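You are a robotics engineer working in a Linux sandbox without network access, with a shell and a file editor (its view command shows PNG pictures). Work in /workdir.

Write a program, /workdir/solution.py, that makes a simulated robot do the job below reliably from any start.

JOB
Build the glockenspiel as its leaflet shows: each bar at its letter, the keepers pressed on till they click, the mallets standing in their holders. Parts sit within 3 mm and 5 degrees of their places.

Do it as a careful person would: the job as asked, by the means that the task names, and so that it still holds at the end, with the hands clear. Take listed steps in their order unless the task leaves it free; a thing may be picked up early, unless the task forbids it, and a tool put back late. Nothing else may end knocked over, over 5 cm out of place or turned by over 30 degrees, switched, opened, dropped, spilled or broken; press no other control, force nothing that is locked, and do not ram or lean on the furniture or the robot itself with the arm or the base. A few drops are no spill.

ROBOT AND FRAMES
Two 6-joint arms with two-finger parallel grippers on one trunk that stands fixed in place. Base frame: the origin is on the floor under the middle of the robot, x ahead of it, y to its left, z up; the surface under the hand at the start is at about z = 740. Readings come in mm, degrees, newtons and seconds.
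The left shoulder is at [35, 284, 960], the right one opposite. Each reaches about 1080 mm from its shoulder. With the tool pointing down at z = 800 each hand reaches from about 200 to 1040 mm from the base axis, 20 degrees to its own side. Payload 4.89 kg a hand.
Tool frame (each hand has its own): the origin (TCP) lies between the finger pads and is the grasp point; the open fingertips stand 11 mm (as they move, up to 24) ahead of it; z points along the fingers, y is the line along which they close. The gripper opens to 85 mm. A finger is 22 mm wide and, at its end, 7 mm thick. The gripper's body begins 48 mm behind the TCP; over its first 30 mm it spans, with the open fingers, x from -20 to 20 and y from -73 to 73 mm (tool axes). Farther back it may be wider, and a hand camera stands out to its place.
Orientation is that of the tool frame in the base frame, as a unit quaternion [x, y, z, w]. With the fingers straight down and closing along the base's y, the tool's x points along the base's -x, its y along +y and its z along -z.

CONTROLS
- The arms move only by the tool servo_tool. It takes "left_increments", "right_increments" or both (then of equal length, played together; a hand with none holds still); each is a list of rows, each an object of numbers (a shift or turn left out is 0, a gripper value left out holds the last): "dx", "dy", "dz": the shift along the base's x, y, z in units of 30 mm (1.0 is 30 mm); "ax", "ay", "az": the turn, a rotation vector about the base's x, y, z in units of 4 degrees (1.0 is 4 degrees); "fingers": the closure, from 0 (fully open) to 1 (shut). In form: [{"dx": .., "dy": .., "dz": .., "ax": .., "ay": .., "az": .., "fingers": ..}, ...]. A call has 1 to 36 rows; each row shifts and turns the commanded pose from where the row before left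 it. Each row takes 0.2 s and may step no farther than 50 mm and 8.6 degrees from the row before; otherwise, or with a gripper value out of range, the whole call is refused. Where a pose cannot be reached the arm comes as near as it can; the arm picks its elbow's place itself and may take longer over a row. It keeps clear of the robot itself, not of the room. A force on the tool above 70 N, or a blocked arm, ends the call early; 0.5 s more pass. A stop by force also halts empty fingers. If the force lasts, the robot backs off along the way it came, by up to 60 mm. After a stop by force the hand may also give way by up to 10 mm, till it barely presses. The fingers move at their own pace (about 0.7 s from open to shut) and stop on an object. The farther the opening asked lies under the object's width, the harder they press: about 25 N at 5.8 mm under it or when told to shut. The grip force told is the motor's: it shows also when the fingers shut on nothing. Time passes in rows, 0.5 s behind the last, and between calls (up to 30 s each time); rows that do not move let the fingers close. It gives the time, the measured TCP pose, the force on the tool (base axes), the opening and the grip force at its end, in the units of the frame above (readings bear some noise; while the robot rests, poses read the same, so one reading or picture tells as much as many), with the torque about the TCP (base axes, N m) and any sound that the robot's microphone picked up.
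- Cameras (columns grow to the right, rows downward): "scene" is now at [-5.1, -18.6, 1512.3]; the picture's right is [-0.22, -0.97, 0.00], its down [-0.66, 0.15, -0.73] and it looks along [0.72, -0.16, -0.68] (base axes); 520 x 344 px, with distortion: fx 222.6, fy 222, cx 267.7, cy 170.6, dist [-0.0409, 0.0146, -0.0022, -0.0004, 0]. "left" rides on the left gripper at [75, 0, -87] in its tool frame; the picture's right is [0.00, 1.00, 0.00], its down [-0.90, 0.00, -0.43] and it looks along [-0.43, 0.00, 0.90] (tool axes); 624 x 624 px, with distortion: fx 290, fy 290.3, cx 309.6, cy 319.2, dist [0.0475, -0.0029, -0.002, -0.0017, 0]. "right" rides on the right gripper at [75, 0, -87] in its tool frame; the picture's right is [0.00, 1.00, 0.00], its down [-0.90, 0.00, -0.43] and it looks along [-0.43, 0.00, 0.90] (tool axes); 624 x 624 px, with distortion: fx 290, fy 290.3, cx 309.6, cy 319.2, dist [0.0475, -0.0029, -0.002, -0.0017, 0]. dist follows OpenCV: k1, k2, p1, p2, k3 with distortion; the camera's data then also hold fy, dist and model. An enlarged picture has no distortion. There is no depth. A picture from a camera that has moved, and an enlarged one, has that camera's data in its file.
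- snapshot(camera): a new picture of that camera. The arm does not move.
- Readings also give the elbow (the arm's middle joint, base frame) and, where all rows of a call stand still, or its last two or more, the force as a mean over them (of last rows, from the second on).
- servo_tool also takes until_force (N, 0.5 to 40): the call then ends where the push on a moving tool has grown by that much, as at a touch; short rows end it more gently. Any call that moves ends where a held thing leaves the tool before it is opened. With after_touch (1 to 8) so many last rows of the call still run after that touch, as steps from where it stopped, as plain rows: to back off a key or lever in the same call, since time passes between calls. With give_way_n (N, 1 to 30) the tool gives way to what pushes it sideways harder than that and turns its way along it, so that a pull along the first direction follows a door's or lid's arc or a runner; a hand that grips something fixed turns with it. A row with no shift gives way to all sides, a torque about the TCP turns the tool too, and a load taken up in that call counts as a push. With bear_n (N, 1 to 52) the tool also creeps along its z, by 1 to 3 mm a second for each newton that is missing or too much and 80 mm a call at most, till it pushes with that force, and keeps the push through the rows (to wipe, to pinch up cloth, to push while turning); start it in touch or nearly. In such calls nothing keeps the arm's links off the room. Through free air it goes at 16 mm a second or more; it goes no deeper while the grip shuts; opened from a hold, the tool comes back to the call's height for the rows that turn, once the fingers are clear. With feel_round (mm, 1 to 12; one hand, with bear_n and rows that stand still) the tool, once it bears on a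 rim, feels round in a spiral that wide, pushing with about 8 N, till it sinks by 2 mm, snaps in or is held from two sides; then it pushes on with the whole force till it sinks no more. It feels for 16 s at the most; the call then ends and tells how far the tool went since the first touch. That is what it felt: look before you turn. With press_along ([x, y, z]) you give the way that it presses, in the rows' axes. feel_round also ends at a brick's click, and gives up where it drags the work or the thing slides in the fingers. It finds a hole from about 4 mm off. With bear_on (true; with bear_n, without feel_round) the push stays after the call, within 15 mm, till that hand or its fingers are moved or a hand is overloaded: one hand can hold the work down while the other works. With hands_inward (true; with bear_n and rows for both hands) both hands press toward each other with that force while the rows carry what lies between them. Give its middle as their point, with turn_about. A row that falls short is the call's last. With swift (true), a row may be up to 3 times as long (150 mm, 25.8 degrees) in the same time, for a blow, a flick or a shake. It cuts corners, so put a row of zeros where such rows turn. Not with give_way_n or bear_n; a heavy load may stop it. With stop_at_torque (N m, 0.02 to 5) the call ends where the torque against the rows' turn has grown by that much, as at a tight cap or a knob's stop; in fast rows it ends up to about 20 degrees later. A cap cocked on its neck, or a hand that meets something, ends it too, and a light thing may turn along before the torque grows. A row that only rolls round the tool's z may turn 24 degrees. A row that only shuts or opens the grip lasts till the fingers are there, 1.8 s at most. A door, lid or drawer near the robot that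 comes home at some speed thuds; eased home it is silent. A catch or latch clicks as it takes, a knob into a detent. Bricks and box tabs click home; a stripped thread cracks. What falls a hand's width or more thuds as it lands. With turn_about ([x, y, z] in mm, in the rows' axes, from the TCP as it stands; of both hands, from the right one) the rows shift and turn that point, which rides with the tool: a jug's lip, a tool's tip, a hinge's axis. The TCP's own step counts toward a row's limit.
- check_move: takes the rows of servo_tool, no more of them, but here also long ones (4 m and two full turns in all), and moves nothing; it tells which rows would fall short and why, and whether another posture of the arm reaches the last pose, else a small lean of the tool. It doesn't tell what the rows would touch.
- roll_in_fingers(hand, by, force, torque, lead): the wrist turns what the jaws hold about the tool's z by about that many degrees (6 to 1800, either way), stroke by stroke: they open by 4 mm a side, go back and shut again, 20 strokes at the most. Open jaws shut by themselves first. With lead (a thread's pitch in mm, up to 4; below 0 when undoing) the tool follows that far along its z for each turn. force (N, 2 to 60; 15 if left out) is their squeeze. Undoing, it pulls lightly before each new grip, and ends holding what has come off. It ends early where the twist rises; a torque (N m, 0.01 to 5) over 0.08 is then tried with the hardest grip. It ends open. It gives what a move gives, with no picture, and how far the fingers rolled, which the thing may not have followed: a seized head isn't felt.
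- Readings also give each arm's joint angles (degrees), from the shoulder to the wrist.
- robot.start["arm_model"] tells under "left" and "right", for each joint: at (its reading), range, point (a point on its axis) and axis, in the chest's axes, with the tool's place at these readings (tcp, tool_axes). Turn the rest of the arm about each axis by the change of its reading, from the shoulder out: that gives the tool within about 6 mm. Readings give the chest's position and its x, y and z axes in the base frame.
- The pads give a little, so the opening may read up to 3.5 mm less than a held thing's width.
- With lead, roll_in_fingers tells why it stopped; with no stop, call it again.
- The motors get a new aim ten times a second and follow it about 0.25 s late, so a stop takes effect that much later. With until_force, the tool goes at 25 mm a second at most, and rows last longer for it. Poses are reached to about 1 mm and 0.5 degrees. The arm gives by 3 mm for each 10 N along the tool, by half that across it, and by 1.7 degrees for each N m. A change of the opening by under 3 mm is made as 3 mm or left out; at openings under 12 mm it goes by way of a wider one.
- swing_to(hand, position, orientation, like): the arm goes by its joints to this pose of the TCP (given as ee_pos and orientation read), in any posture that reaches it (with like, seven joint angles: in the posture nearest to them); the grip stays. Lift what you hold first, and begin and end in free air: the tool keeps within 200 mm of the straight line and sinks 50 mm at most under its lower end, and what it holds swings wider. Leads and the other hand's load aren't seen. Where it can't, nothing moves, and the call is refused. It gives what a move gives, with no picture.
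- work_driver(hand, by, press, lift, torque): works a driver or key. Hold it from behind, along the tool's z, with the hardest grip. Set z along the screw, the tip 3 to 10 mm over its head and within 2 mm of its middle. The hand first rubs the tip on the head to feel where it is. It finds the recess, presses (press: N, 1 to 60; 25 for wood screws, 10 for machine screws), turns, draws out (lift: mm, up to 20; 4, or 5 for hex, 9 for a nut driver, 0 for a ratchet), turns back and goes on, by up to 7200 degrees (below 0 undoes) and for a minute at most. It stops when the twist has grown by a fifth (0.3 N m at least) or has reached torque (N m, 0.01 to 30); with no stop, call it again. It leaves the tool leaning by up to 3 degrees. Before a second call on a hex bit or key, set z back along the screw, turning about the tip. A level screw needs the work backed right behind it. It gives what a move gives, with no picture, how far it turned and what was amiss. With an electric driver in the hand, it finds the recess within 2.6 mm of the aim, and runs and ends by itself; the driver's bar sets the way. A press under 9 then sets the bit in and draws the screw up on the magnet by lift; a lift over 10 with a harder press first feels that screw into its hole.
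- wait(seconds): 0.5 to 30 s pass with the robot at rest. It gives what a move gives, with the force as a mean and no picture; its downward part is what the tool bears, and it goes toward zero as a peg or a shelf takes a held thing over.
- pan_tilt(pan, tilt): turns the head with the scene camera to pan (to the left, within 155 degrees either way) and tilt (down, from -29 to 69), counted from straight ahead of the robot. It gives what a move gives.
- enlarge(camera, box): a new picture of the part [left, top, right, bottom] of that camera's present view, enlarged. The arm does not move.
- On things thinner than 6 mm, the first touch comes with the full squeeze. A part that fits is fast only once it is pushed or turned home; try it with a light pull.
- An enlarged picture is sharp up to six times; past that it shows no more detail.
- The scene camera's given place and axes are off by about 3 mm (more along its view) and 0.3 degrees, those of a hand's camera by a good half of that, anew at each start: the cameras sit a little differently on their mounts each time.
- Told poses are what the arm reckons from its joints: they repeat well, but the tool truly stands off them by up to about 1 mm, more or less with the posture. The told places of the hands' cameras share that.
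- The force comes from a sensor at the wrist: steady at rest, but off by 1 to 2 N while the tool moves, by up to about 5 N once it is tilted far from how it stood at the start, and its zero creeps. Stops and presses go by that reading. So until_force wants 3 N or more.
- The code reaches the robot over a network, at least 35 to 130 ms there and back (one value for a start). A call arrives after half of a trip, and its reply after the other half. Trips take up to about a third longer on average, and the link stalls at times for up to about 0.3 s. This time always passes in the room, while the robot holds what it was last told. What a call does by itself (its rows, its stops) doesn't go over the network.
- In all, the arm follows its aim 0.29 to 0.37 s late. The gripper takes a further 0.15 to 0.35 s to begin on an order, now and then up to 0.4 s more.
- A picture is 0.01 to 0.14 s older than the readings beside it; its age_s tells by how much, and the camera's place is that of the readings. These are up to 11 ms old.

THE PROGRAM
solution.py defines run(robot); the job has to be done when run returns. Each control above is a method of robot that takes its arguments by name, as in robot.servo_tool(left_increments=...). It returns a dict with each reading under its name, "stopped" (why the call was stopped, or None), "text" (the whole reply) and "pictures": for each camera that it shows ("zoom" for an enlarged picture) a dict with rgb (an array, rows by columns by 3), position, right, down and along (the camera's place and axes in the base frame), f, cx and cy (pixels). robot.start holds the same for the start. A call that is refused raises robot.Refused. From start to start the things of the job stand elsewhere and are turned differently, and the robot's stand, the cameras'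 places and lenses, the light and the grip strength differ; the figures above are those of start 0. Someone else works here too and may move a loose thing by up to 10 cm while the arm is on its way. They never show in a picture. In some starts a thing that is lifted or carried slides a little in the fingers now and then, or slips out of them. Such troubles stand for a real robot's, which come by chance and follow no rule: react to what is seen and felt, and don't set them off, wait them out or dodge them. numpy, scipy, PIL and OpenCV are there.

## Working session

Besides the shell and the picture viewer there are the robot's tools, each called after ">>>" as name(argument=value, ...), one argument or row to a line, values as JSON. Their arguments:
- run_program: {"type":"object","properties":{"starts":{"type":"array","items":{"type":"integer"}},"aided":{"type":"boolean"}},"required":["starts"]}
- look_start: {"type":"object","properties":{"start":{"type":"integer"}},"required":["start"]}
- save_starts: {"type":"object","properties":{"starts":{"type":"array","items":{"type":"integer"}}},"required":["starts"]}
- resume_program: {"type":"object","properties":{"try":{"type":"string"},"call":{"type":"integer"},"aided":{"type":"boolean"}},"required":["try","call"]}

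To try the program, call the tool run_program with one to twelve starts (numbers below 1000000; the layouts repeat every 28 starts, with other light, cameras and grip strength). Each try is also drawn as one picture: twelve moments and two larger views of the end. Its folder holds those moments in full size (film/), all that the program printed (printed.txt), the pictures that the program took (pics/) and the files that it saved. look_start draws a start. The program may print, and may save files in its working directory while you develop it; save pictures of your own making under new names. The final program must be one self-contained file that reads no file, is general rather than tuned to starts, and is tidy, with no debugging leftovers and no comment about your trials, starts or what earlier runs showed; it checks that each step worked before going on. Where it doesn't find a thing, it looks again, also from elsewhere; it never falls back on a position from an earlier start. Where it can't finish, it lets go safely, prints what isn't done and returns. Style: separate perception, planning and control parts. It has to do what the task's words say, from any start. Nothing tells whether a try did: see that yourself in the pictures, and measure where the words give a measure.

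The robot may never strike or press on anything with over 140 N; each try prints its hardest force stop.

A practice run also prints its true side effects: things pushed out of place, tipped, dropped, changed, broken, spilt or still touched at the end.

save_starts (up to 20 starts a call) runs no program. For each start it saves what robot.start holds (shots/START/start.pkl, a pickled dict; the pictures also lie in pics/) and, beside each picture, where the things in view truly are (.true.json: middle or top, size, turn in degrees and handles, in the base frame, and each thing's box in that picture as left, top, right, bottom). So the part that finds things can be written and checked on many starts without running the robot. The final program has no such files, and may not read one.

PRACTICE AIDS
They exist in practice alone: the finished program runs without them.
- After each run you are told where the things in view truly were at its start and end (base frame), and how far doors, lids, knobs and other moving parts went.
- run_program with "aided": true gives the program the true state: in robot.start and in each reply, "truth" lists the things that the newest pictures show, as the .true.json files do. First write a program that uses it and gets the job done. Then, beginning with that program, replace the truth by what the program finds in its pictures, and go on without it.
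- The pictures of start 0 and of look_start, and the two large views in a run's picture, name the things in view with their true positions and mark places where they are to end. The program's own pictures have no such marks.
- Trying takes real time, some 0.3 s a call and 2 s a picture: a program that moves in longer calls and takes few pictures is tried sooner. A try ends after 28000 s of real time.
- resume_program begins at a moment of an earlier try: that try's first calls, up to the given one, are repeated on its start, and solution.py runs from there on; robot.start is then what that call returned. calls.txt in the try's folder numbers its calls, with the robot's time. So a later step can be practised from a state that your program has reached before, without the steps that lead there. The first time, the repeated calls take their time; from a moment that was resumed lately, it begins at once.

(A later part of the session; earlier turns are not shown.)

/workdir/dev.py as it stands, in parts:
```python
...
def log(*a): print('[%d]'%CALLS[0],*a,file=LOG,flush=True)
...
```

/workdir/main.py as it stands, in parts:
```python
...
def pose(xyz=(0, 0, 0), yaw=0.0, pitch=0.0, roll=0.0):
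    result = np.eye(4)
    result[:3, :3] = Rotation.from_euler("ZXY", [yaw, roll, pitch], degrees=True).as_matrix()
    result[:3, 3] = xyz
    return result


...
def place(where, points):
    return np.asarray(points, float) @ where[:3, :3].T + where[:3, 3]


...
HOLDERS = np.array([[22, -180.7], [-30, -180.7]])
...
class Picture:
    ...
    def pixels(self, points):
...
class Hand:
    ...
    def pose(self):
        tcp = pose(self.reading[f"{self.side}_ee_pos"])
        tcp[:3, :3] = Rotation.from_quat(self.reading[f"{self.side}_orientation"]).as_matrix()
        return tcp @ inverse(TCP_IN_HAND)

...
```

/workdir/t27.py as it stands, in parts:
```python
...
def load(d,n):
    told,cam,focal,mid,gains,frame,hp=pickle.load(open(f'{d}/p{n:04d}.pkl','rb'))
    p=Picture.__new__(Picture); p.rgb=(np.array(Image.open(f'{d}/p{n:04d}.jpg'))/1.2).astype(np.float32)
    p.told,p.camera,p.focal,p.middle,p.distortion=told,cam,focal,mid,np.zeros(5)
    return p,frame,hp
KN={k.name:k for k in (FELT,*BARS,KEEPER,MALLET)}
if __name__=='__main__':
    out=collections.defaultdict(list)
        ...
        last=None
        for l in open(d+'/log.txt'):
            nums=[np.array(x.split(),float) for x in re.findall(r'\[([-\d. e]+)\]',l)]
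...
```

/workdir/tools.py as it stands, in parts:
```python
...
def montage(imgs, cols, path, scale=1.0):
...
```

```bash
cd /workdir && for r in 067_start109 068_start110 069_start111; do grep -E "DEV|shaft|letters" runs/$r/log.txt | head -5 | cut -c1-50 | tr '\n' ' '; echo; done; cat > t30.py <<'E'
from t27 import *
from tools import montage
np.set_printoptions(precision=2,suppress=True)
def cases():
    for d in sorted(glob.glob('runs/06[7-9]_*')+glob.glob('runs/07*')):
        if not os.path.exists(d+'/log.txt'): continue
        k=0
        for l in open(d+'/log.txt'):
            if 'SEAT' in l: k=int('near' in l)
            if ' shaft ' in l: yield d,int(l[1:l.index(']')]),k
import os
if __name__=='__main__':
    ims=[]; seen=collections.Counter()
    for d,n,k in cases():
        seen[d]+=1
        if seen[d]>(2 if '111' in d else 1): continue
        p,frame,_=load(d,n); h=frame@pose((*HOLDERS[k],0)); im=np.clip(p.rgb*1.5,0,255).astype(np.uint8).copy()
        for q in ((-2,0,30),(-11,0,14),(-11,0,24)): cv2.circle(im,tuple(int(v) for v in p.pixels(place(h,q))),3,(0,255,0),1)
        ims.append(im)
    montage(ims,4,'v/a.png',0.6)
E
python3 t30.py
```

```text
[485] PRINT DEV turn 12 0 [495] PRINT DEV late 0 [498]   shaft False [59.4461784362793, 54.12211227 [511]   shaft False [57.4791374206543, 51.70945739 [523]   shaft False [55.899295806884766, 49.304237 
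[513] PRINT DEV turn -17 -6 [523] PRINT far mallet: the frame's letters do not [571] PRINT DEV late 0 [577]   shaft False [43.96910095214844, 36.2567291 [590]   shaft False [43.04144287109375, 38.0933341 
[473] PRINT DEV turn 0 0 [484] PRINT DEV late -8 [489]   shaft False [16.293039321899414, 44.063919 [504]   shaft False [50.0118408203125, 41.54823684 [517]   shaft False [49.93389129638672, 44.5276603 
```

View /workdir/v/a.png

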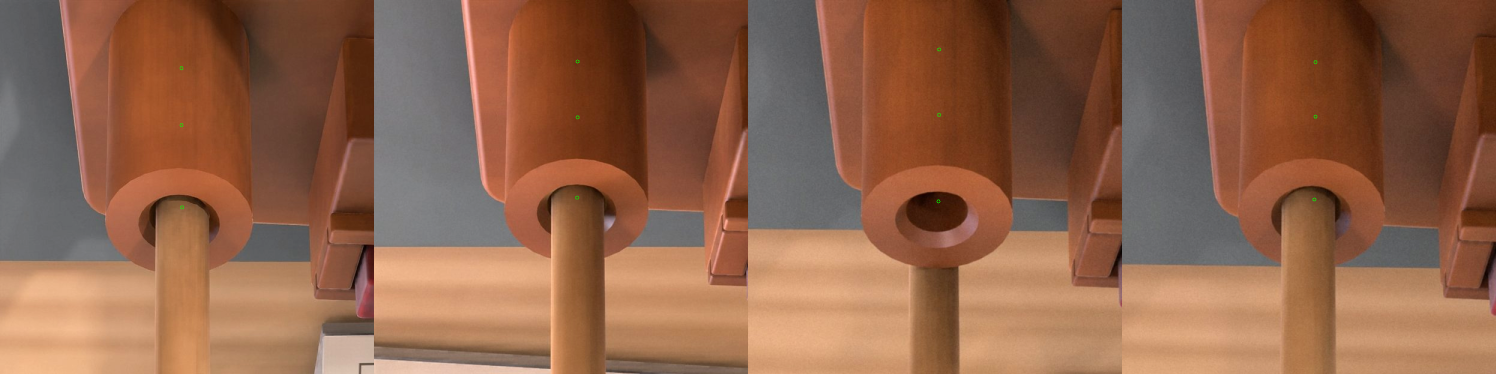

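```bash
cd /workdir && wc -l src/*.py && grep -n "holds_shaft" -r src && sed -n '/^def holds_shaft/,/^def /p' src/d_find.py && cat t30.py && cat t27.py && cat e11.py
```

```text
   84 src/a_base.py
  162 src/b_kit.py
  183 src/c_see.py
  334 src/d_find.py
  291 src/e_plan.py
  136 src/f_move.py
  455 src/g_job.py
 1645 total
src/g_job.py:273:        return holds_shaft(self.hand.look(place(holder, box(20, 20, 0) + (0, 0, HOLDER_Z))), holder)
src/d_find.py:283:def holds_shaft(picture, holder):
def holds_shaft(picture, holder):
    """Whether a pale shaft rises from the holder's mouth, rather than before or behind the holder."""
    mouth, wall = (np.median(picture.colours(place(holder, lattice((x,), (-1.5, 0, 1.5), heights)[0]))[..., 1])
                   for x, heights in ((-2, HOLDER_Z + np.arange(-1, 2)), (-11, np.arange(14, 25))))
    return mouth > 1.3 * wall


def shows_hole(keeper):
from t27 import *
from tools import montage
np.set_printoptions(precision=2,suppress=True)
def cases():
    for d in sorted(glob.glob('runs/06[7-9]_*')+glob.glob('runs/07*')):
        if not os.path.exists(d+'/log.txt'): continue
        k=0
        for l in open(d+'/log.txt'):
            if 'SEAT' in l: k=int('near' in l)
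            if ' shaft ' in l: yield d,int(l[1:l.index(']')]),k
import os
if __name__=='__main__':
    ims=[]; seen=collections.Counter()
    for d,n,k in cases():
        seen[d]+=1
        if seen[d]>(2 if '111' in d else 1): continue
        p,frame,_=load(d,n); h=frame@pose((*HOLDERS[k],0)); im=np.clip(p.rgb*1.5,0,255).astype(np.uint8).copy()
        for q in ((-2,0,30),(-11,0,14),(-11,0,24)): cv2.circle(im,tuple(int(v) for v in p.pixels(place(h,q))),3,(0,255,0),1)
        ims.append(im)
    montage(ims,4,'v/a.png',0.6)
import glob,re,pickle,collections,numpy as np
from PIL import Image
from main import *
def load(d,n):
    told,cam,focal,mid,gains,frame,hp=pickle.load(open(f'{d}/p{n:04d}.pkl','rb'))
    p=Picture.__new__(Picture); p.rgb=(np.array(Image.open(f'{d}/p{n:04d}.jpg'))/1.2).astype(np.float32)
    p.told,p.camera,p.focal,p.middle,p.distortion=told,cam,focal,mid,np.zeros(5)
    return p,frame,hp
KN={k.name:k for k in (FELT,*BARS,KEEPER,MALLET)}
if __name__=='__main__':
    out=collections.defaultdict(list)
    for d in sorted(glob.glob('runs/049_*')+glob.glob('runs/041_*')):
        last=None
        for l in open(d+'/log.txt'):
            nums=[np.array(x.split(),float) for x in re.findall(r'\[([-\d. e]+)\]',l)]
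            if ' examine ' in l and 'None' not in l:
                last=(int(nums[0][0]),KN[l.split('examine ')[1].split(' [')[0]],nums[-1])
            if '  take' in l and 'cost' in l and last:
                n,kind,v=last; p,frame,_=load(d,n)
                part=Part(kind,frame@pose(v[:3],*v[3:]),1,p); h=nums[1]
                c=Planner([],[],[]).crowding(part,frame,frame@pose(h[:3],*h[3:]))
                out[kind.family].append(c)
                if c>15: print(d,n,kind.name,c,v,h)
    for k,v in out.items(): print(k,len(v),np.percentile(v,(50,80,90,95,99,100)))
NSEATS=2
PERT={0:[(12,0),(-12,4)],1:[(-17,-6),(0,0)],2:[(0,0),(17,6)]}
LATE={0:[0,0],1:[0,8],2:[-8,0]}
def which(s): return int(abs(s.hand.reading['t']*0+CASE[0]))
CASE=[None]; N=[0]
_take=Builder.take
def take2(s,move):
    _take(s,move)
    if CASE[0] is None: CASE[0]={469:0,501:1,460:2}[[k for k in (469,501,460) if 0<=STATE_CALL[0]-k<3][0]]
    k=len(s.filled)-18
    if move.kind is MALLET and (k,'a') not in DONE:
        DONE.add((k,'a')); a,d=PERT[CASE[0]][k]; move.hold=pose((0,0,d),0,a)@move.hold; log('PRINT DEV turn',a,d)
DONE=set(); STATE_CALL=[0]
Builder.take=take2
_st=Builder.stand_mallet
def st2(s,move,end):
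    _st(s,move,end); k=len(s.filled)-18
    if (k,'b') not in DONE:
        DONE.add((k,'b')); a=LATE[CASE[0]][k]; move.hold=pose((0,0,0),0,a)@move.hold; log('PRINT DEV late',a)
Builder.stand_mallet=st2
_prep=Builder.prepare
def prep2(s): STATE_CALL[0]=CALLS[0]; _prep(s)
Builder.prepare=prep2
```

```bash
cd /workdir && cat src/a_base.py src/b_kit.py src/c_see.py
```

```text
"""Builds the glockenspiel of the leaflet: felts, bars, keepers, mallets.

Units are mm, degrees and newtons. A pose is a 4 x 4 matrix in the base frame.
A hand's pose is that of its shut fingertips; unturned, the fingers point down
and close along y, and the camera rides on the -x side.
"""
import itertools
from contextlib import suppress
from dataclasses import dataclass, replace
from functools import partial

import cv2
import numpy as np
from scipy import ndimage
from scipy.optimize import least_squares
from scipy.spatial.transform import Rotation


class Trouble(Exception):
    """A step did not go as planned."""


class Lost(Exception):
    """A thing is nowhere to be seen."""


# =============================================================================
# Geometry
# =============================================================================
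def pose(xyz=(0, 0, 0), yaw=0.0, pitch=0.0, roll=0.0):
    result = np.eye(4)
    result[:3, :3] = Rotation.from_euler("ZXY", [yaw, roll, pitch], degrees=True).as_matrix()
    result[:3, 3] = xyz
    return result


def angles(where):
    """Yaw, pitch and roll of a pose."""
    yaw, roll, pitch = Rotation.from_matrix(where[:3, :3]).as_euler("ZXY", degrees=True)
    return np.array([yaw, pitch, roll])


def tilt(where):
    """The angle between a pose's z axis and the upright."""
    return np.degrees(np.arccos(np.clip(where[2, 2], -1, 1)))


def bearing(vector):
    """The yaw at which a vector points."""
    return np.degrees(np.arctan2(vector[1], vector[0]))


def nudged(where, change):
    """The pose after a shift along and a turn about its own axes."""
    step = np.eye(4)
    step[:3, :3] = Rotation.from_rotvec(change[3:], degrees=True).as_matrix()
    step[:3, 3] = change[:3]
    return where @ step


def shifted(where, shift):
    return pose(shift) @ where


def raised(where, height):
    return shifted(where, (0, 0, height))


def place(where, points):
    return np.asarray(points, float) @ where[:3, :3].T + where[:3, 3]


def difference(start, end):
    """Shift and rotation vector, in base axes, from one pose to another."""
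    turn = Rotation.from_matrix(end[:3, :3] @ start[:3, :3].T).as_rotvec(degrees=True)
    return end[:3, 3] - start[:3, 3], turn


def lattice(xs, ys, zs=(0.0,)):
    return np.stack(np.meshgrid(xs, ys, zs, indexing="ij"), -1).astype(float)


inverse = np.linalg.inv
length = np.linalg.norm


def box(half_x, half_y, half_z):
    return lattice((-half_x, half_x), (-half_y, half_y), (-half_z, half_z)).reshape(-1, 3)


def ring(radius, z, x=0.0):
    turn = np.linspace(0, 2 * np.pi, max(4 * round(1.3 * radius), 12), endpoint=False)
    return np.stack([x + radius * np.cos(turn), radius * np.sin(turn), np.full(len(turn), z)], 1)


# =============================================================================
# The robot's hand
# =============================================================================
FINGERTIP = 23.6
FULL_GAP = 85.0
SERVO_SHIFT, SERVO_TURN = 1.0, 0.5
TCP_IN_HAND = pose((0, 0, FINGERTIP), pitch=180)
HAND_BODY = np.vstack([lattice((-93, -66), (-25, 0, 25), (109,)).reshape(-1, 3),
                       lattice((-20, 20), (-60, 60), (71,)).reshape(-1, 3), [[58, -25, 89], [58, 25, 89]]])
PLAY = 7.0


def finger_points(gap):
    """Points, in the hand's axes, of the pads, of the way they close and of the fingers behind them."""
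    pad = lattice(np.linspace(-11, 11, 7), (-2.5, 0, 3.5, 7), (0, 5, 10)).reshape(-1, 3)
    back = lattice(np.linspace(-8, 8, 5), (10, 13), (7, 15, 25)).reshape(-1, 3)
    finger = np.vstack([pad, back]) + (0, gap / 2, gap ** 2 / 1000)
    return np.vstack([finger, finger * (1, -1, 1)])


# =============================================================================
# The kit. The frame's origin lies on its plate amid the pins; its x points
# away from the letters and its y towards the low C. Felts and bars lie along
# their own x; keepers and mallets stand along their own z. A bar that has come
# to stand on its edge is a kind of its own: it hangs from its origin and faces y.
# =============================================================================
@dataclass(frozen=True, eq=False)
class Kind:
    """A sort of part: `solids` are convex point sets, `marks` flat figures on it."""
    family: str
    name: str
    width: float
    solids: tuple
    marks: tuple = ()

    @property
    def corners(self):
        return np.vstack(self.solids)

    @property
    def size(self):
        return np.ptp(self.corners, axis=0).max()


NOTES = ("low C", "D", "E", "F", "G", "A", "B", "high C")
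DOT_HUES = np.array([2, 24, 48, 105, 175, 228, 295, 342])
BAR_LENGTHS = 160 * 2 ** (-np.array([0, 2, 4, 5, 7, 9, 11, 12]) / 24)
HOLE_OFFSETS = 0.276 * BAR_LENGTHS
STATIONS = 133.0 - 38.0 * np.arange(8)
PINS = np.c_[np.r_[HOLE_OFFSETS, -HOLE_OFFSETS], np.r_[STATIONS, STATIONS]]
HOLDERS = np.array([[22, -180.7], [-30, -180.7]])
TAPER = 0.05
LETTERS = np.array([[-88.74, 133.78, 0], [-86.60, 95.68, 0], [-84.54, 57.91, 0],
                    [-81.59, 20.08, 0], [-80.55, -18.48, 0], [-78.73, -56.61, 0],
                    [-76.23, -94.31, 0], [-74.15, -132.09, 0]])
ROUGH_TABLE_HEIGHT = 740.0
LEAFLET_X = 170.0
TABLE_Z, MAT_Z, RACK_Z, CHANNEL_Z, FELT_Z, HOLDER_Z, PIN_Z = -21.0, -13.0, -5.0, 19.0, 29.0, 30.0, 43.0

FELT = Kind("felt", "felt strip", 10, (box(150, 5, 5),))
BARS = tuple(Kind("bar", f"{note} bar", 25, (box(span / 2, 12.5, 2.5),),
                  (ring(8, 2.5), ring(2.5, 2.5, -hole), ring(2.5, 2.5, hole), box(span / 2, 12.5, 0) + [0, 0, 2.5]))
             for note, span, hole in zip(NOTES, BAR_LENGTHS, HOLE_OFFSETS))
ON_EDGE = {bar: Kind("edge", bar.name, 5, (box(span / 2, 2.5, 12.5) - [0, 0, 12.5],), (box(span / 2, 2.5, 0),))
           for bar, span in zip(BARS, BAR_LENGTHS)}
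KEEPER = Kind("keeper", "keeper", 13, (np.vstack([ring(6.5, -7), ring(6.5, 5), ring(4.2, 7)]),))
MALLET_HEAD, MALLET_END = 75.0, -132.0
MALLET = Kind("mallet", "mallet", 8,
              (np.vstack([ring(11 * np.cos(a), MALLET_HEAD + 11 * np.sin(a)) for a in np.radians(range(-85, 90, 10))]),
               np.vstack([ring(4, MALLET_HEAD - 11), ring(4, MALLET_END + 1), ring(3, MALLET_END)])))
MALLET_FOOT = replace(MALLET, solids=(np.minimum(MALLET.solids[1], (4, 4, MALLET_END + 25)),))


@dataclass(eq=False)
class Part:
    """A part as it was seen; `support` is the share of its outline that the picture bears out."""
    kind: Kind
    pose: np.ndarray
    support: float = 1.0
    picture: object = None

    @property
    def middle(self):
        return self.pose[:3, 3]

    @property
    def corners(self):
        return place(self.pose, self.kind.corners)

    @property
    def foot(self):
        return self.corners[:, 2].min()

    def contains(self, points):
        """Which of these points lie within the part's own box."""
        local = place(inverse(self.pose), points)
        return np.all((local > self.kind.corners.min(0)) & (local < self.kind.corners.max(0)), axis=-1)

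    def surroundings(self, margin):
        """The corners of a level box around the part."""
        low, high = self.corners.min(0), self.corners.max(0)
        return box(*((high - low) / 2 + (margin, margin, 0))) + (low + high) / 2


@dataclass(frozen=True, eq=False)
class Seat:
    """A part's place in the frame.

    The part is guided over the last `depth` mm, and is in if under the force `push` it lacks at most `slack` mm.
    """
    name: str
    kind: Kind
    pose: np.ndarray
    depth: float
    slack: float
    push: float


SEATS = (Seat("far felt strip", FELT, pose((49, 0, CHANNEL_Z + 5), 87.22), 4, 1.5, 12),
         Seat("near felt strip", FELT, pose((-49, 0, CHANNEL_Z + 5), 92.78), 4, 1.5, 12),
         *(Seat(bar.name, bar, pose((0, y, FELT_Z + 2.5)), 14, 3.5, 7) for bar, y in zip(BARS, STATIONS)),
         *(Seat(f"keeper of {note}", KEEPER, pose((x, y, FELT_Z + 12.2)), 9, 4, 7)
           for note, x, y in zip(NOTES, HOLE_OFFSETS, STATIONS)),
         Seat("far mallet", MALLET, pose((*HOLDERS[0], -MALLET_END)), 30, 8, 4),
         Seat("near mallet", MALLET, pose((*HOLDERS[1], -MALLET_END)), 30, 8, 4))


def over_plate(points, margin=0.0):
    """Whether points, given in the frame's axes, lie over its plate."""
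    x, y = points[..., 0], points[..., 1]
    return (np.abs(x) - TAPER * y < 90 + margin) & (np.abs(y + 20) < 180 + margin)


def ground(points, seats):
    """The height of the mat, the frame and the parts in these seats under points given in the frame's axes."""
    def around(places, radius):
        return length(points[:, None, :2] - places, axis=2).min(1) < radius

    across = np.where(np.abs(points[:, 1]) < 158, np.abs(points[:, 0]) - TAPER * points[:, 1], np.inf)
    heights = np.select([around(PINS, 4), around(HOLDERS, 11), np.abs(across - 49) < 7.5, np.abs(across - 43) < 16,
                         over_plate(points)], [PIN_Z, HOLDER_Z, CHANNEL_Z + 4, CHANNEL_Z, 0], MAT_Z)
    for seat in seats:
        covered = np.all(np.abs(place(inverse(seat.pose), points)[:, :2]) < seat.kind.corners[:, :2].max(0), axis=1)
        heights[covered] = np.maximum(heights[covered], place(seat.pose, seat.kind.corners)[:, 2].max())
    return heights


def skyline(points):
    """The height that the hand's body or a carried part has to keep at points given in the frame's axes."""
    across = np.where(over_plate(points, 10), np.abs(points[:, 0]), np.inf)
    return np.select([across < 65, across < 95], [PIN_Z + 10, FELT_Z + 10], 15)


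# =============================================================================
# Perception
# =============================================================================
class Picture:
    """A hand camera's picture; `mount` corrects its told pose and `gains` its colours."""

    def __init__(self, data, mount=np.zeros(6), gains=np.ones(3)):
        self.rgb = (np.asarray(data["rgb"])[..., :3] * gains).astype(np.float32)
        self.told = np.eye(4)
        axes = np.array([data["right"], data["down"], data["along"]], float).T
        self.told[:3, :3] = Rotation.from_matrix(axes).as_matrix()
        self.told[:3, 3] = data["position"]
        self.camera = nudged(self.told, mount)
        self.focal = np.array([data["f"], data.get("fy", data["f"])], float)
        self.middle = np.array([data["cx"], data["cy"]], float) - 0.5
        self.distortion = np.array(data.get("dist", np.zeros(5)), float)

    @property
    def eye(self):
        return self.camera[:3, 3]

    def pixels(self, points):
        local = place(inverse(self.camera), points)
        depth = np.maximum(local[..., 2], 1e-3)
        x, y = np.clip(local[..., 0] / depth, -2, 2), np.clip(local[..., 1] / depth, -2, 2)
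        k1, k2, p1, p2, k3 = self.distortion
        r2 = x * x + y * y
        gain = 1 + r2 * (k1 + r2 * (k2 + r2 * k3))
        bent = np.stack([x * gain + 2 * p1 * x * y + p2 * (r2 + 2 * x * x),
                         y * gain + 2 * p2 * x * y + p1 * (r2 + 2 * y * y)], -1)
        return bent * self.focal + self.middle

    def shows(self, points):
        pixels = self.pixels(points)
        return np.all((pixels > 1) & (pixels < np.array(self.rgb.shape[1::-1]) - 2), -1)

    def colours(self, points):
        """The colours at a 2-D array of points; black outside the picture."""
        pixels = self.pixels(points).astype(np.float32)
        return np.maximum(cv2.remap(self.rgb, pixels, None, cv2.INTER_CUBIC), 0)

    def at_height(self, points, z):
        """Where the lines of sight through these points meet a level plane."""
        rays = np.asarray(points, float) - self.eye
        return self.eye + rays * ((z - self.eye[2]) / rays[..., 2])[..., None]


class Plan:
    """A picture redrawn as seen from above on the x-y plane of a pose."""

    def __init__(self, picture, plane, half_x, half_y, cell):
        self.plane, self.cell = plane, cell
        self.corner = -np.array([half_x, half_y], float)
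        grid = lattice(np.arange(-half_x, half_x + 1e-6, cell), np.arange(-half_y, half_y + 1e-6, cell))
        self.points = place(plane, grid[:, :, 0])
        self.rgb = picture.colours(self.points)
        self.seen = picture.shows(self.points)

    def point(self, index):
        return place(self.plane, [*(self.corner + np.asarray(index) * self.cell), 0])

    def blobs(self, mask, least, most):
        """Middle, long side, short side, heading and cells of each patch with an area in this range."""
        count, labels, stats, middles = cv2.connectedComponentsWithStats((mask & self.seen).astype(np.uint8))
        for label in range(1, count):
            if least <= stats[label, cv2.CC_STAT_AREA] * self.cell ** 2 <= most:
                cells = np.nonzero(labels == label)
                spread, axes = np.linalg.eigh(np.cov(cells))
                short, long = np.sqrt(12 * np.maximum(spread, 0)) * self.cell
                yield self.point(middles[label][::-1]), long, short, bearing(self.plane[:3, :2] @ axes[:, 1]), cells


def tints(rgb):
    """Red and blue against green, as logarithms: the same in light and shade."""
    logs = np.log(rgb + 6)
    return logs[..., 0] - logs[..., 1], logs[..., 2] - logs[..., 1]


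def is_brown(rgb):
    red, blue = tints(rgb)
    return (red > 0.3) & (blue < -0.1)


def is_felt(rgb):
    red, blue = tints(rgb)
    return (red > 0.6) & (red + blue > 0.7)


def search_frame(picture, plate):
    """The frame's rough pose, from its row of eight pale letters on brown wood at about this height."""
    centre = picture.at_height(place(picture.camera, [0, 0, 100]), plate)
    plan = Plan(picture, pose(centre), 350, 400, 1.0)
    green = cv2.GaussianBlur(plan.rgb[..., 1], (0, 0), 1.0)
    background = cv2.morphologyEx(green, cv2.MORPH_OPEN, np.ones((15, 15)))
    brown = cv2.blur(is_brown(plan.rgb).astype(np.float32), (19, 19))
    for contrast in (1.7, 1.45, 2.1):
        pale = (green > contrast * background + 8) & (brown > 0.45)
        marks = np.array([b[0] for b in plan.blobs(pale, 15, 170) if b[1] < 19 and b[2] > 4]).reshape(-1, 3)
        line = LETTERS[0] - LETTERS[-1]
        for first, last in itertools.permutations(marks, 2):
            span = first - last
            if abs(length(span) - length(line)) > 15:
                continue
            expected = last + np.outer(np.linspace(0, 1, 8), span)
            if (length(expected[:, None] - marks, axis=2).min(1) < 4).sum() < 8:
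                continue
            frame = pose(yaw=bearing(span) - bearing(line))
            frame = shifted(frame, (first + last) / 2 - place(frame, LETTERS[[0, -1]].mean(0)))
            sides = [is_brown(Plan(picture, frame @ pose((x, 0, 0)), 6, 120, 3).rgb).mean() for x in (-55, -110)]
            if sides[0] > sides[1] + 0.2:
                return frame
    return None


def read_letters(picture, frame):
    """The middles of the letters that show whole near their places: (number, point) pairs."""
    found = []
    for number, letter in enumerate(LETTERS):
        middle = place(frame, letter)
        for reach in (12.0, 7.5, 7.5):
            plan = Plan(picture, shifted(frame, middle - frame[:3, 3]), reach, reach, 0.3)
            if plan.seen.mean() < 0.7:
                break
            green = plan.rgb[..., 1]
            background, ink = np.percentile(green[plan.seen], (35, 97))
            if ink < 1.3 * background + 8:
                break
            weight = np.clip((green - background) / (ink - background) - 0.25, 0, 0.6)
            middle = plan.point(ndimage.center_of_mass(weight))
        else:
            rim = np.ones(green.shape, bool)
            rim[3:-3, 3:-3] = False
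            wood = (tints(plan.rgb[rim])[0] > 0.2) & ~is_felt(plan.rgb[rim])
            clean = wood.mean() > 0.72 and (weight[rim] > 0.3).mean() < 0.02
            if clean and plan.seen.all() and 18 < (weight > 0.25).sum() * plan.cell ** 2 < 85:
                found.append((number, middle))
    return found


def sight_misses(camera, told, seen, points):
    """By how many mm the lines of sight from `told` through `seen` miss these points, were the camera at `camera`."""
    rays = place(inverse(told), seen)
    rays /= length(rays, axis=-1, keepdims=True)
    return np.cross(rays, place(inverse(camera), points))


def track_frame(picture, frame):
    """The frame's pose as this picture shows it, or None if too few letters show."""
    letters = read_letters(picture, frame)
    if len(letters) < 3:
        return None
    numbers, seen = map(np.array, zip(*letters))
    spread = np.array([3, 3, 0.7, 0.1, 0.01, 1.0])

    def misses(change):
        points = place(nudged(frame, change), LETTERS[numbers])
        return np.r_[sight_misses(picture.camera, picture.camera, seen, points).ravel() / 0.15, change / spread]

    fit = least_squares(misses, np.zeros(6), loss="soft_l1", x_scale=spread)
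    if np.median(length(fit.fun[:-6].reshape(-1, 3), axis=1)) > 4:
        return None
    tracked = nudged(frame, fit.x)
    return pose(tracked[:3, 3], angles(tracked)[0])


def calibrate(pictures, frame):
    """The camera's mounting error and the frame's pose, from the letters in several views."""
    views = [(picture, *map(np.array, zip(*letters))) for picture in pictures
             if len(letters := read_letters(picture, frame)) >= 3]
    if len(views) < 3:
        raise Trouble("too few views of the letters")
    spread = np.array([1.5, 1.5, 3, 0.2, 0.2, 0.2, 30, 30, 30, 10])

    def misses(guess):
        moved = frame @ pose(guess[6:9], guess[9])
        parts = [sight_misses(nudged(picture.told, guess[:6]), picture.camera, seen,
                              place(moved, LETTERS[numbers])).ravel() / 0.6 for picture, numbers, seen in views]
        return np.concatenate([*parts, guess / spread])

    guess = least_squares(misses, np.zeros(10), loss="soft_l1", x_scale=spread).x
    return guess[:6], frame @ pose(guess[6:9], guess[9])
```

```bash
cd /workdir && cat src/d_find.py
```

```text
MAT_GREY = 70.0


def colour_gains(picture, frame):
    """Gains that make the mat in front of the frame a plain grey."""
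    plan = Plan(picture, frame @ pose((-150, 0, MAT_Z)), 50, 150, 2.0)
    red, _ = tints(plan.rgb)
    return MAT_GREY / np.median(plan.rgb[plan.seen & (red < np.percentile(red[plan.seen], 50))], axis=0)


def outline(picture, kind, where):
    """Points along the part's outline in its own axes, with the outline's direction at each."""
    points, directions = [], []
    for cloud in kind.solids + kind.marks:
        local = place(inverse(picture.camera) @ where, cloud)
        flat = local[:, :2] / np.maximum(local[:, 2:], 5)
        corners = cloud[cv2.convexHull(flat.astype(np.float32) * 1000, returnPoints=False)[:, 0]]
        sides = np.roll(corners, -1, axis=0) - corners
        counts = np.clip(np.round(length(sides, axis=1) / 1.3), 1, 30).astype(int)
        shares = np.concatenate([(np.arange(count) + 0.5) / count for count in counts])
        sides = sides.repeat(counts, axis=0)
        points.append(corners.repeat(counts, axis=0) + sides * shares[:, None])
        directions.append(sides / length(sides, axis=1, keepdims=True))
    return np.vstack(points), np.vstack(directions)


def nearest_edges(picture, points, directions, reach):
    """For each point, the edge across its direction: pixel, normal, pixels per mm, and strength."""
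    pixels = picture.pixels(points)
    tangents = picture.pixels(points + 0.1 * directions) - pixels
    tangents /= np.maximum(length(tangents, axis=1, keepdims=True), 1e-9)
    normals = tangents[:, ::-1] * [1, -1]
    scale = picture.focal[0] / np.maximum(place(inverse(picture.camera), points)[:, 2], 5)
    step = np.maximum(reach * scale / 16, 0.3)
    offsets = np.arange(-20, 21)
    across = pixels[:, None] + normals[:, None] * (step[:, None] * offsets)[..., None]
    profile = sum(cv2.remap(picture.rgb, (across + aside * tangents[:, None]).astype(np.float32), None,
                            cv2.INTER_LINEAR) for aside in (-1.5, 0, 1.5)) / 3
    slope = length(ndimage.gaussian_filter1d(profile, 1.5, axis=1, order=1), axis=2)
    contrast = slope * 4 / (ndimage.gaussian_filter1d(length(profile, axis=2), 3, axis=1) + 15)
    peaks = (slope >= np.roll(slope, 1, 1)) & (slope >= np.roll(slope, -1, 1)) & (np.abs(offsets) < 18)
    best = np.argmax(np.sqrt(contrast) * peaks * np.exp(-0.5 * (offsets / 11) ** 2), axis=1).clip(1, 39)
    index = np.arange(len(points))
    before, at, after = (slope[index, best + k] for k in (-1, 0, 1))
    offset = offsets[best] + np.clip(0.5 * (after - before) / np.maximum(2 * at - before - after, 1e-6), -0.5, 0.5)
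    strength = np.clip(contrast[index, best] / 0.15, 0, 1) * picture.shows(points)
    return pixels + normals * (offset * step)[:, None], normals, scale, strength


def fit_part(picture, kind, guess, spread, reach=4.0):
    """Moves the part's outline onto the picture's edges; `spread` says how far off the guess may be."""
    change, spread = np.zeros(6), np.asarray(spread, float)
    for reach in np.geomspace(reach, 0.6, 6):
        where = nudged(guess, change)
        points, directions = outline(picture, kind, where)
        edges, normals, scale, strength = nearest_edges(picture, place(where, points),
                                                        directions @ where[:3, :3].T, reach)

        def misses(trial):
            return np.sum((picture.pixels(place(nudged(guess, trial), points)) - edges) * normals, 1) / scale

        slopes = np.stack([misses(change + 0.01 * axis) - misses(change) for axis in np.eye(6)], 1) / 0.01
        tolerance = max(0.25 * reach, 0.4 / np.median(scale))
        for _ in range(4):
            miss = misses(change)
            weight = strength / (tolerance ** 2 + miss ** 2) / 2
            change = change - np.linalg.solve(slopes.T * weight @ slopes + np.diag(spread ** -2),
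                                              slopes.T @ (weight * miss) + change / spread ** 2)
    on_edge = strength * np.exp(-0.5 * (misses(change) / tolerance) ** 2)
    return Part(kind, nudged(guess, change), on_edge.mean(), picture)


def share_in_view(part):
    return part.picture.shows(place(part.pose, outline(part.picture, part.kind, part.pose)[0])).mean()


def best_of(parts):
    return max(parts, key=lambda part: part.support)


def best_fit(picture, kind, guesses, spread, reach=4.0):
    return best_of(fit_part(picture, kind, guess, spread, reach) for guess in guesses)


def strip_headings(picture, middle, radii, half_width, span):
    """The directions, up to `span`, in which a strip of this width may run from the point; the likeliest first."""
    headings = np.arange(0, span, 1.0)
    grid = lattice(radii, np.array([-1, 1]).repeat(2) * half_width + [-2.5, 2, -2, 2.5]).reshape(-1, 3)
    colours = picture.colours(np.stack([place(pose(middle, heading), grid) for heading in headings]))
    logs = np.log(colours + 10).reshape(len(headings), -1, 4, 3)
    edges = np.minimum(length(logs[:, :, 0] - logs[:, :, 1], axis=2), length(logs[:, :, 2] - logs[:, :, 3], axis=2))
    scores = ndimage.gaussian_filter1d(np.minimum(edges, 0.8).mean(1), 1, mode="wrap")
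    peaks = (scores == ndimage.maximum_filter1d(scores, 25, mode="wrap")) & (scores >= 0.5 * scores.max())
    return headings[peaks][np.argsort(-scores[peaks])]


def fit_long_part(picture, kind, mark, plate, levels, from_mark=np.eye(4)):
    """The part that runs along x through `mark`: lying at one of these levels, or else leaning on something."""
    def guess(z, lean):
        point, along = picture.at_height(mark[:3, 3], plate + z), mark[:3, 0]
        up = np.cross(along, np.cross(picture.eye - point, along))
        axis = along * np.cos(np.radians(lean)) + up / length(up) * np.sin(np.radians(lean))
        return pose(point, bearing(axis), -np.degrees(np.arcsin(axis[2]))) @ from_mark

    spread = {FELT: (8, 3, 8, 3, 3, 2), MALLET: (6, 3, 3, 2, 3, 0.01)}.get(kind, (3, 3, 8, 2, 4, 3))
    lying = best_fit(picture, kind, [guess(z, 0) for z in levels], spread, 6.0 if kind is FELT else 4.0)
    borne = np.abs(lying.middle[2] - plate - levels).min() < 12
    if borne and lying.support > 0.6 or not picture.shows(lying.corners).all():
        return lying
    guesses = [guess(z, lean) for z in range(0, 60, 14) for lean in np.arange(-3, 4) * 1800 / kind.size]
    leaning = best_fit(picture, kind, guesses, np.multiply(spread, 2.5), 6.0)
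    leaning = fit_part(picture, kind, leaning.pose, np.multiply(spread, 2.5))
    return leaning if leaning.support > lying.support + 0.1 * borne else lying


def find_felts(picture, plan, frame):
    """A felt shows as a long red strip."""
    for middle, long, short, heading, _ in plan.blobs(is_felt(plan.rgb), 1200, 9000):
        if long > 230 and short < 25:
            yield fit_long_part(picture, FELT, pose(middle, heading), frame[2, 3], (MAT_Z + 5, 5, CHANNEL_Z + 5))


def find_bars(picture, plan, frame):
    """A bar is found by its round dot, and told from the others by the dot's colour and by its length."""
    red, blue = tints(plan.rgb)
    dots = []
    for strength in (0.75, 0.5, 0.3, 0.18):
        for middle, long, short, _, cells in plan.blobs(np.hypot(red, blue) > strength, 120, 420):
            if long < 1.35 * short and len(cells[0]) * plan.cell ** 2 > 0.95 * long * short \
                    and all(length(middle - dot) > 10 for dot, _ in dots):
                dots.append((middle, np.median(plan.rgb[cells], axis=0)))
    for middle, colour in dots:
        hue = cv2.cvtColor(np.float32([[colour]]), cv2.COLOR_RGB2HSV)[0, 0, 0]
        off = np.abs((DOT_HUES - hue + 180) % 360 - 180)
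        levels, bars = np.array([RACK_Z, MAT_Z, FELT_Z]) + 5, []
        for heading in strip_headings(picture, middle, np.arange(-52, 53, 4), 12.5, 180)[:3]:
            bars += [fit_long_part(picture, BARS[note], pose(middle, heading), frame[2, 3], levels, pose((0, 0, -2.5)))
                     for note in np.flatnonzero(off < off.min() + 12)]
            if best_of(bars).support > 0.45:
                break
        yield best_of(bars)


def find_on_edge(picture, plan, frame, kind):
    """A bar on its edge shows as a narrow shining strip; its length tells how far off it is."""
    green = plan.rgb[..., 1]
    beside = cv2.morphologyEx(green, cv2.MORPH_OPEN, np.ones((round(10 / plan.cell),) * 2))
    shining = (green > 1.3 * beside + 15) & (np.hypot(*tints(plan.rgb)) < 0.35)
    shining = ndimage.binary_opening(shining, iterations=round(1.5 / plan.cell))
    for middle, long, short, heading, _ in plan.blobs(shining, 300, 2000):
        scale = kind.size / long
        top = pose(picture.eye + (middle - picture.eye) * scale, heading)
        lines = place(top, lattice(np.linspace(-50, 50, 30), (-6, 0, 6))[:, :, 0])
        left, centre, right = np.median(picture.colours(lines)[..., 1], axis=0)
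        if short * scale < 9 and centre > 1.3 * max(left, right) and TABLE_Z < top[2, 3] - frame[2, 3] < PIN_Z + 40:
            yield Part(kind, top, 1 - abs(short * scale - kind.width) / 10, picture)


def black_spots(plan):
    """Points amid black patches of about a keeper's size."""
    green = np.where(plan.rgb.any(2), plan.rgb[..., 1], MAT_GREY)
    shade = np.log(cv2.GaussianBlur(green, (0, 0), 1.2 / plan.cell) + 6)

    def around(radius):
        steps = np.round(ring(radius, 0)[::round(radius / 3), :2] / plan.cell).astype(int)
        return np.sort([np.roll(shade, step, (0, 1)) for step in steps], axis=0)

    darkness = around(12.5)[4] - around(4.0)[-3]
    peaks = (darkness == ndimage.maximum_filter(darkness, round(14 / plan.cell))) & (darkness > 0.2)
    return plan.points[peaks & plan.seen & (np.hypot(*tints(cv2.blur(plan.rgb, (5, 5)))) < 0.45)]


def slide_keeper(picture, guess):
    """A keeper at that place near the guess where it is most plainly dark within its outline and light without."""
    points, _ = outline(picture, KEEPER, guess)
    shifts = lattice(*[np.linspace(-6, 6, 21)] * 2).reshape(-1, 1, 3)
    inner, outer = (np.log(picture.colours(place(guess, points * scale) + shifts)[..., 1] + 6) for scale in (0.9, 1.1))
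    scores = np.clip((outer - inner) / 0.25, -1, 1).mean(1)
    return Part(KEEPER, shifted(guess, shifts[scores.argmax(), 0]), scores.max())


def fit_lying_keeper(picture, middle):
    """Seen from the side a keeper is nearly square, so each of the four sides is tried as its top."""
    keeper = best_of(slide_keeper(picture, pose(middle, heading, 90)) for heading in range(0, 90, 15))
    for turns, shifts in (((0, 90), (0,)), ((0, 90, 180, 270), (-1.5, 0, 1.5))):
        guesses = [keeper.pose @ pose(roll=turn) @ pose((0, 0, shift)) for turn in turns for shift in shifts]
        keeper = best_fit(picture, KEEPER, guesses, (2, 2, 2, 10, 2, 0.01), 2.0)
    return keeper


def find_keepers(picture, plan, frame):
    """A keeper shows as a black spot; it may stand or lie."""
    for point in black_spots(plan):
        on_frame = over_plate(place(inverse(frame), point), -10)
        levels = frame[2, 3] + np.array((0, FELT_Z + 5) if on_frame else (MAT_Z, TABLE_Z))
        middles = [picture.at_height(point, level + 7) for level in levels]
        guesses = [slide_keeper(picture, pose(middle)).pose for middle in middles]
        keeper = best_fit(picture, KEEPER, guesses, (2, 2, 2, 2, 2, 0.01), 2.0)
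        if keeper.support < 0.85:
            lying = best_of(fit_lying_keeper(picture, middle) for middle in middles)
            keeper = lying if lying.support > keeper.support + 0.05 else keeper
        if keeper.support > (0.85 if on_frame else 0.6):
            yield keeper


def find_balls(plan, most):
    """The middles of round blue patches of up to this area."""
    red, blue = tints(plan.rgb)
    patches = plan.blobs((blue > 0.4) & (red < 0.1), 270, most)
    return [middle for middle, long, short, _, _ in patches if long < 1.8 * short]


def find_mallets(picture, plan, frame):
    """A mallet is found by its head and the shaft that runs from it."""
    for middle in find_balls(plan, 1000):
        ball = picture.at_height(middle, frame[2, 3])
        heading = strip_headings(picture, ball, np.arange(20, 195, 4), 4, 360)[0] + 180
        yield best_of(fit_long_part(picture, MALLET, pose(ball, heading), frame[2, 3], (MAT_Z + 13,),
                                    pose(pitch=pitch) @ pose((0, 0, -MALLET_HEAD))) for pitch in (90, 88))


FINDERS = {"felt": find_felts, "bar": find_bars, "keeper": find_keepers, "mallet": find_mallets}


def find_parts(picture, frame, area, kind):
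    """The parts of this kind's family that lie between the points of `area`."""
    low, high = area.min(0), area.max(0)
    half = (high - low)[:2] / 2
    plan = Plan(picture, pose((low + high) / 2), *half, max(half.max() / 330, 0.4))
    plan.seen &= place(inverse(frame), plan.points)[..., 0] < 135
    finder = FINDERS.get(kind.family, partial(find_on_edge, kind=kind))
    return [part for part in finder(picture, plan, frame) if part.support > 0.4]


def grounded(part, plate):
    """The part fitted anew as lying flat or standing straight on the nearest of the kit's levels, if it does."""
    if part.kind is MALLET:
        return part
    if part.kind is KEEPER:
        quarter_turns = round(tilt(part.pose) / 90)
        square = pose(part.middle, bearing(part.pose[:3, 2]) if quarter_turns else 0, 90 * quarter_turns)
    else:
        square = pose(part.middle, angles(part.pose)[0])
    half_height = part.middle[2] - Part(part.kind, square).foot
    levels = plate + half_height + np.array([TABLE_Z, MAT_Z, *((RACK_Z,) if part.kind in BARS else ())])
    level = levels[np.argmin(np.abs(levels - part.middle[2]))]
    askew = part.kind is not KEEPER and length(difference(part.pose, square)[1][:2]) > 4
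    if askew or abs(level - part.middle[2]) > 4:
        return part
    square[:3, 3] = part.picture.at_height(part.middle, level)
    upright = np.abs(square[2, :3])
    spread = np.r_[2 - 1.9 * upright, 0.02 + 3 * upright]
    return fit_part(part.picture, part.kind, square, spread, 1.5)


def fit_from_side(picture, kind, guess):
    """A bar on its edge, from a picture of its y side; it faces the other way if no dot shows there."""
    guesses = [raised(guess, rise) @ pose(pitch=lean, roll=roll)
               for rise in range(-12, 13, 4) for lean in (-5, 0, 5) for roll in (-40, -20, 0, 20, 40)]
    bar = best_fit(picture, kind, guesses, (2, 0.5, 5, 10, 3, 0.3))
    side = Plan(picture, bar.pose @ pose((0, 2.5, -12.5), roll=-90), 30, 5, 1.0)
    colours = np.median(np.stack(tints(side.rgb), -1), axis=1)
    dot = length(np.median(colours[26:35], axis=0) - np.median(np.r_[colours[:18], colours[-18:]], axis=0))
    return bar if dot > 0.2 else replace(bar, pose=bar.pose @ pose(yaw=180))


def fit_held(picture, kind, guess, gap):
    """Where a held part is; felt and rubber are squashed to the width of the grip."""
    squash = (1, min((gap - 0.45) / kind.width, 1), 1) if kind in (FELT, KEEPER) else 1
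    squashed = replace(kind, solids=tuple(solid * squash for solid in kind.solids))
    spread = {FELT: (0.05, 1, 0.5, 0.5, 1, 1), KEEPER: (1, 1, 1, 0.5, 0.5, 0.01)}.get(kind, (2, 1, 1.5, 1, 4, 1))
    return replace(fit_part(picture, squashed, guess, spread), kind=kind)


def fit_mallet_end(picture, guess):
    """Where a held mallet is, which may have turned in the fingers."""
    guesses = [guess @ pose(pitch=pitch) for pitch in range(-21, 22, 3)]
    return replace(best_fit(picture, MALLET_FOOT, guesses, (0.5, 1, 0.02, 1, 3, 0.01)), kind=MALLET)


def holds_shaft(picture, holder):
    """Whether a pale shaft rises from the holder's mouth, rather than before or behind the holder."""
    mouth, wall = (np.median(picture.colours(place(holder, lattice((x,), (-1.5, 0, 1.5), heights)[0]))[..., 1])
                   for x, heights in ((-2, HOLDER_Z + np.arange(-1, 2)), (-11, np.arange(14, 25))))
    return mouth > 1.3 * wall


def shows_hole(keeper):
    """Whether the keeper's upper end has the hole in it."""
    middle, rim = (keeper.picture.colours(place(keeper.pose, ring(radius, 7))[None]).mean() for radius in (1.0, 3.8))
    return middle < 0.7 * rim


def cluttered(picture, points):
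    """Which of these points lie over something else than the bare mat."""
    return (np.hypot(*tints(picture.colours(points[None])[0])) > 0.25) & picture.shows(points)


def over_board(part, points, level):
    """Which of these points, around a part on the table, lie over the board with the mat or over its rim."""
    picture = part.picture
    probes = points[:, None] * (1, 1, 0) + ring(4.5, level)
    local = place(inverse(part.pose), picture.at_height(probes, part.middle[2]))
    beside = np.any(np.abs(local) > np.abs(part.kind.corners).max(0) + 2, axis=2)
    grey = np.subtract(*tints(picture.colours(probes))) < 0.18
    return (grey & beside & picture.shows(probes)).mean(1) > 0.08


def offset(part, where):
    """By how many mm the picture shows the part's outline off the outline that it would have at this pose."""
    points = [[0, 0, -7], [0, 0, 7]] if part.kind is KEEPER else part.kind.corners
    camera = part.picture.camera
    return length(sight_misses(camera, camera, place(part.pose, points), place(where, points)), axis=1).max()


def head_offset(picture, head):
    """The way from this point to the mallet's head that is next to it at its height; without end if there is none."""
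    offsets = [ball - head for ball in find_balls(Plan(picture, pose(head), 35, 35, 0.5), 600)]
    return min(offsets, key=length, default=np.full(3, np.inf))


def sits(picture, kind, where):
    """Whether the picture shows a part at this pose; a mallet may lean a little, but no end of a felt may ride up."""
    if kind is MALLET:
        return length(head_offset(picture, place(where, (0, 0, MALLET_HEAD)))) < 18
    if kind is FELT:
        plans = [Plan(picture, where @ pose((along, 0, 5)), half, 2, 0.25)
                 for along, half in ((0, 146), (-151.5, 0.25), (151.5, 0.25))]
        body, *past_ends = (np.median(np.add(*tints(plan.rgb))) > 0.55 for plan in plans)
        return body and not any(past_ends)
    part = fit_part(picture, kind, where, (2, 2, 2, 1, 1, 1), 3)
    return part.support > 0.45 and offset(part, where) < 2.5
```

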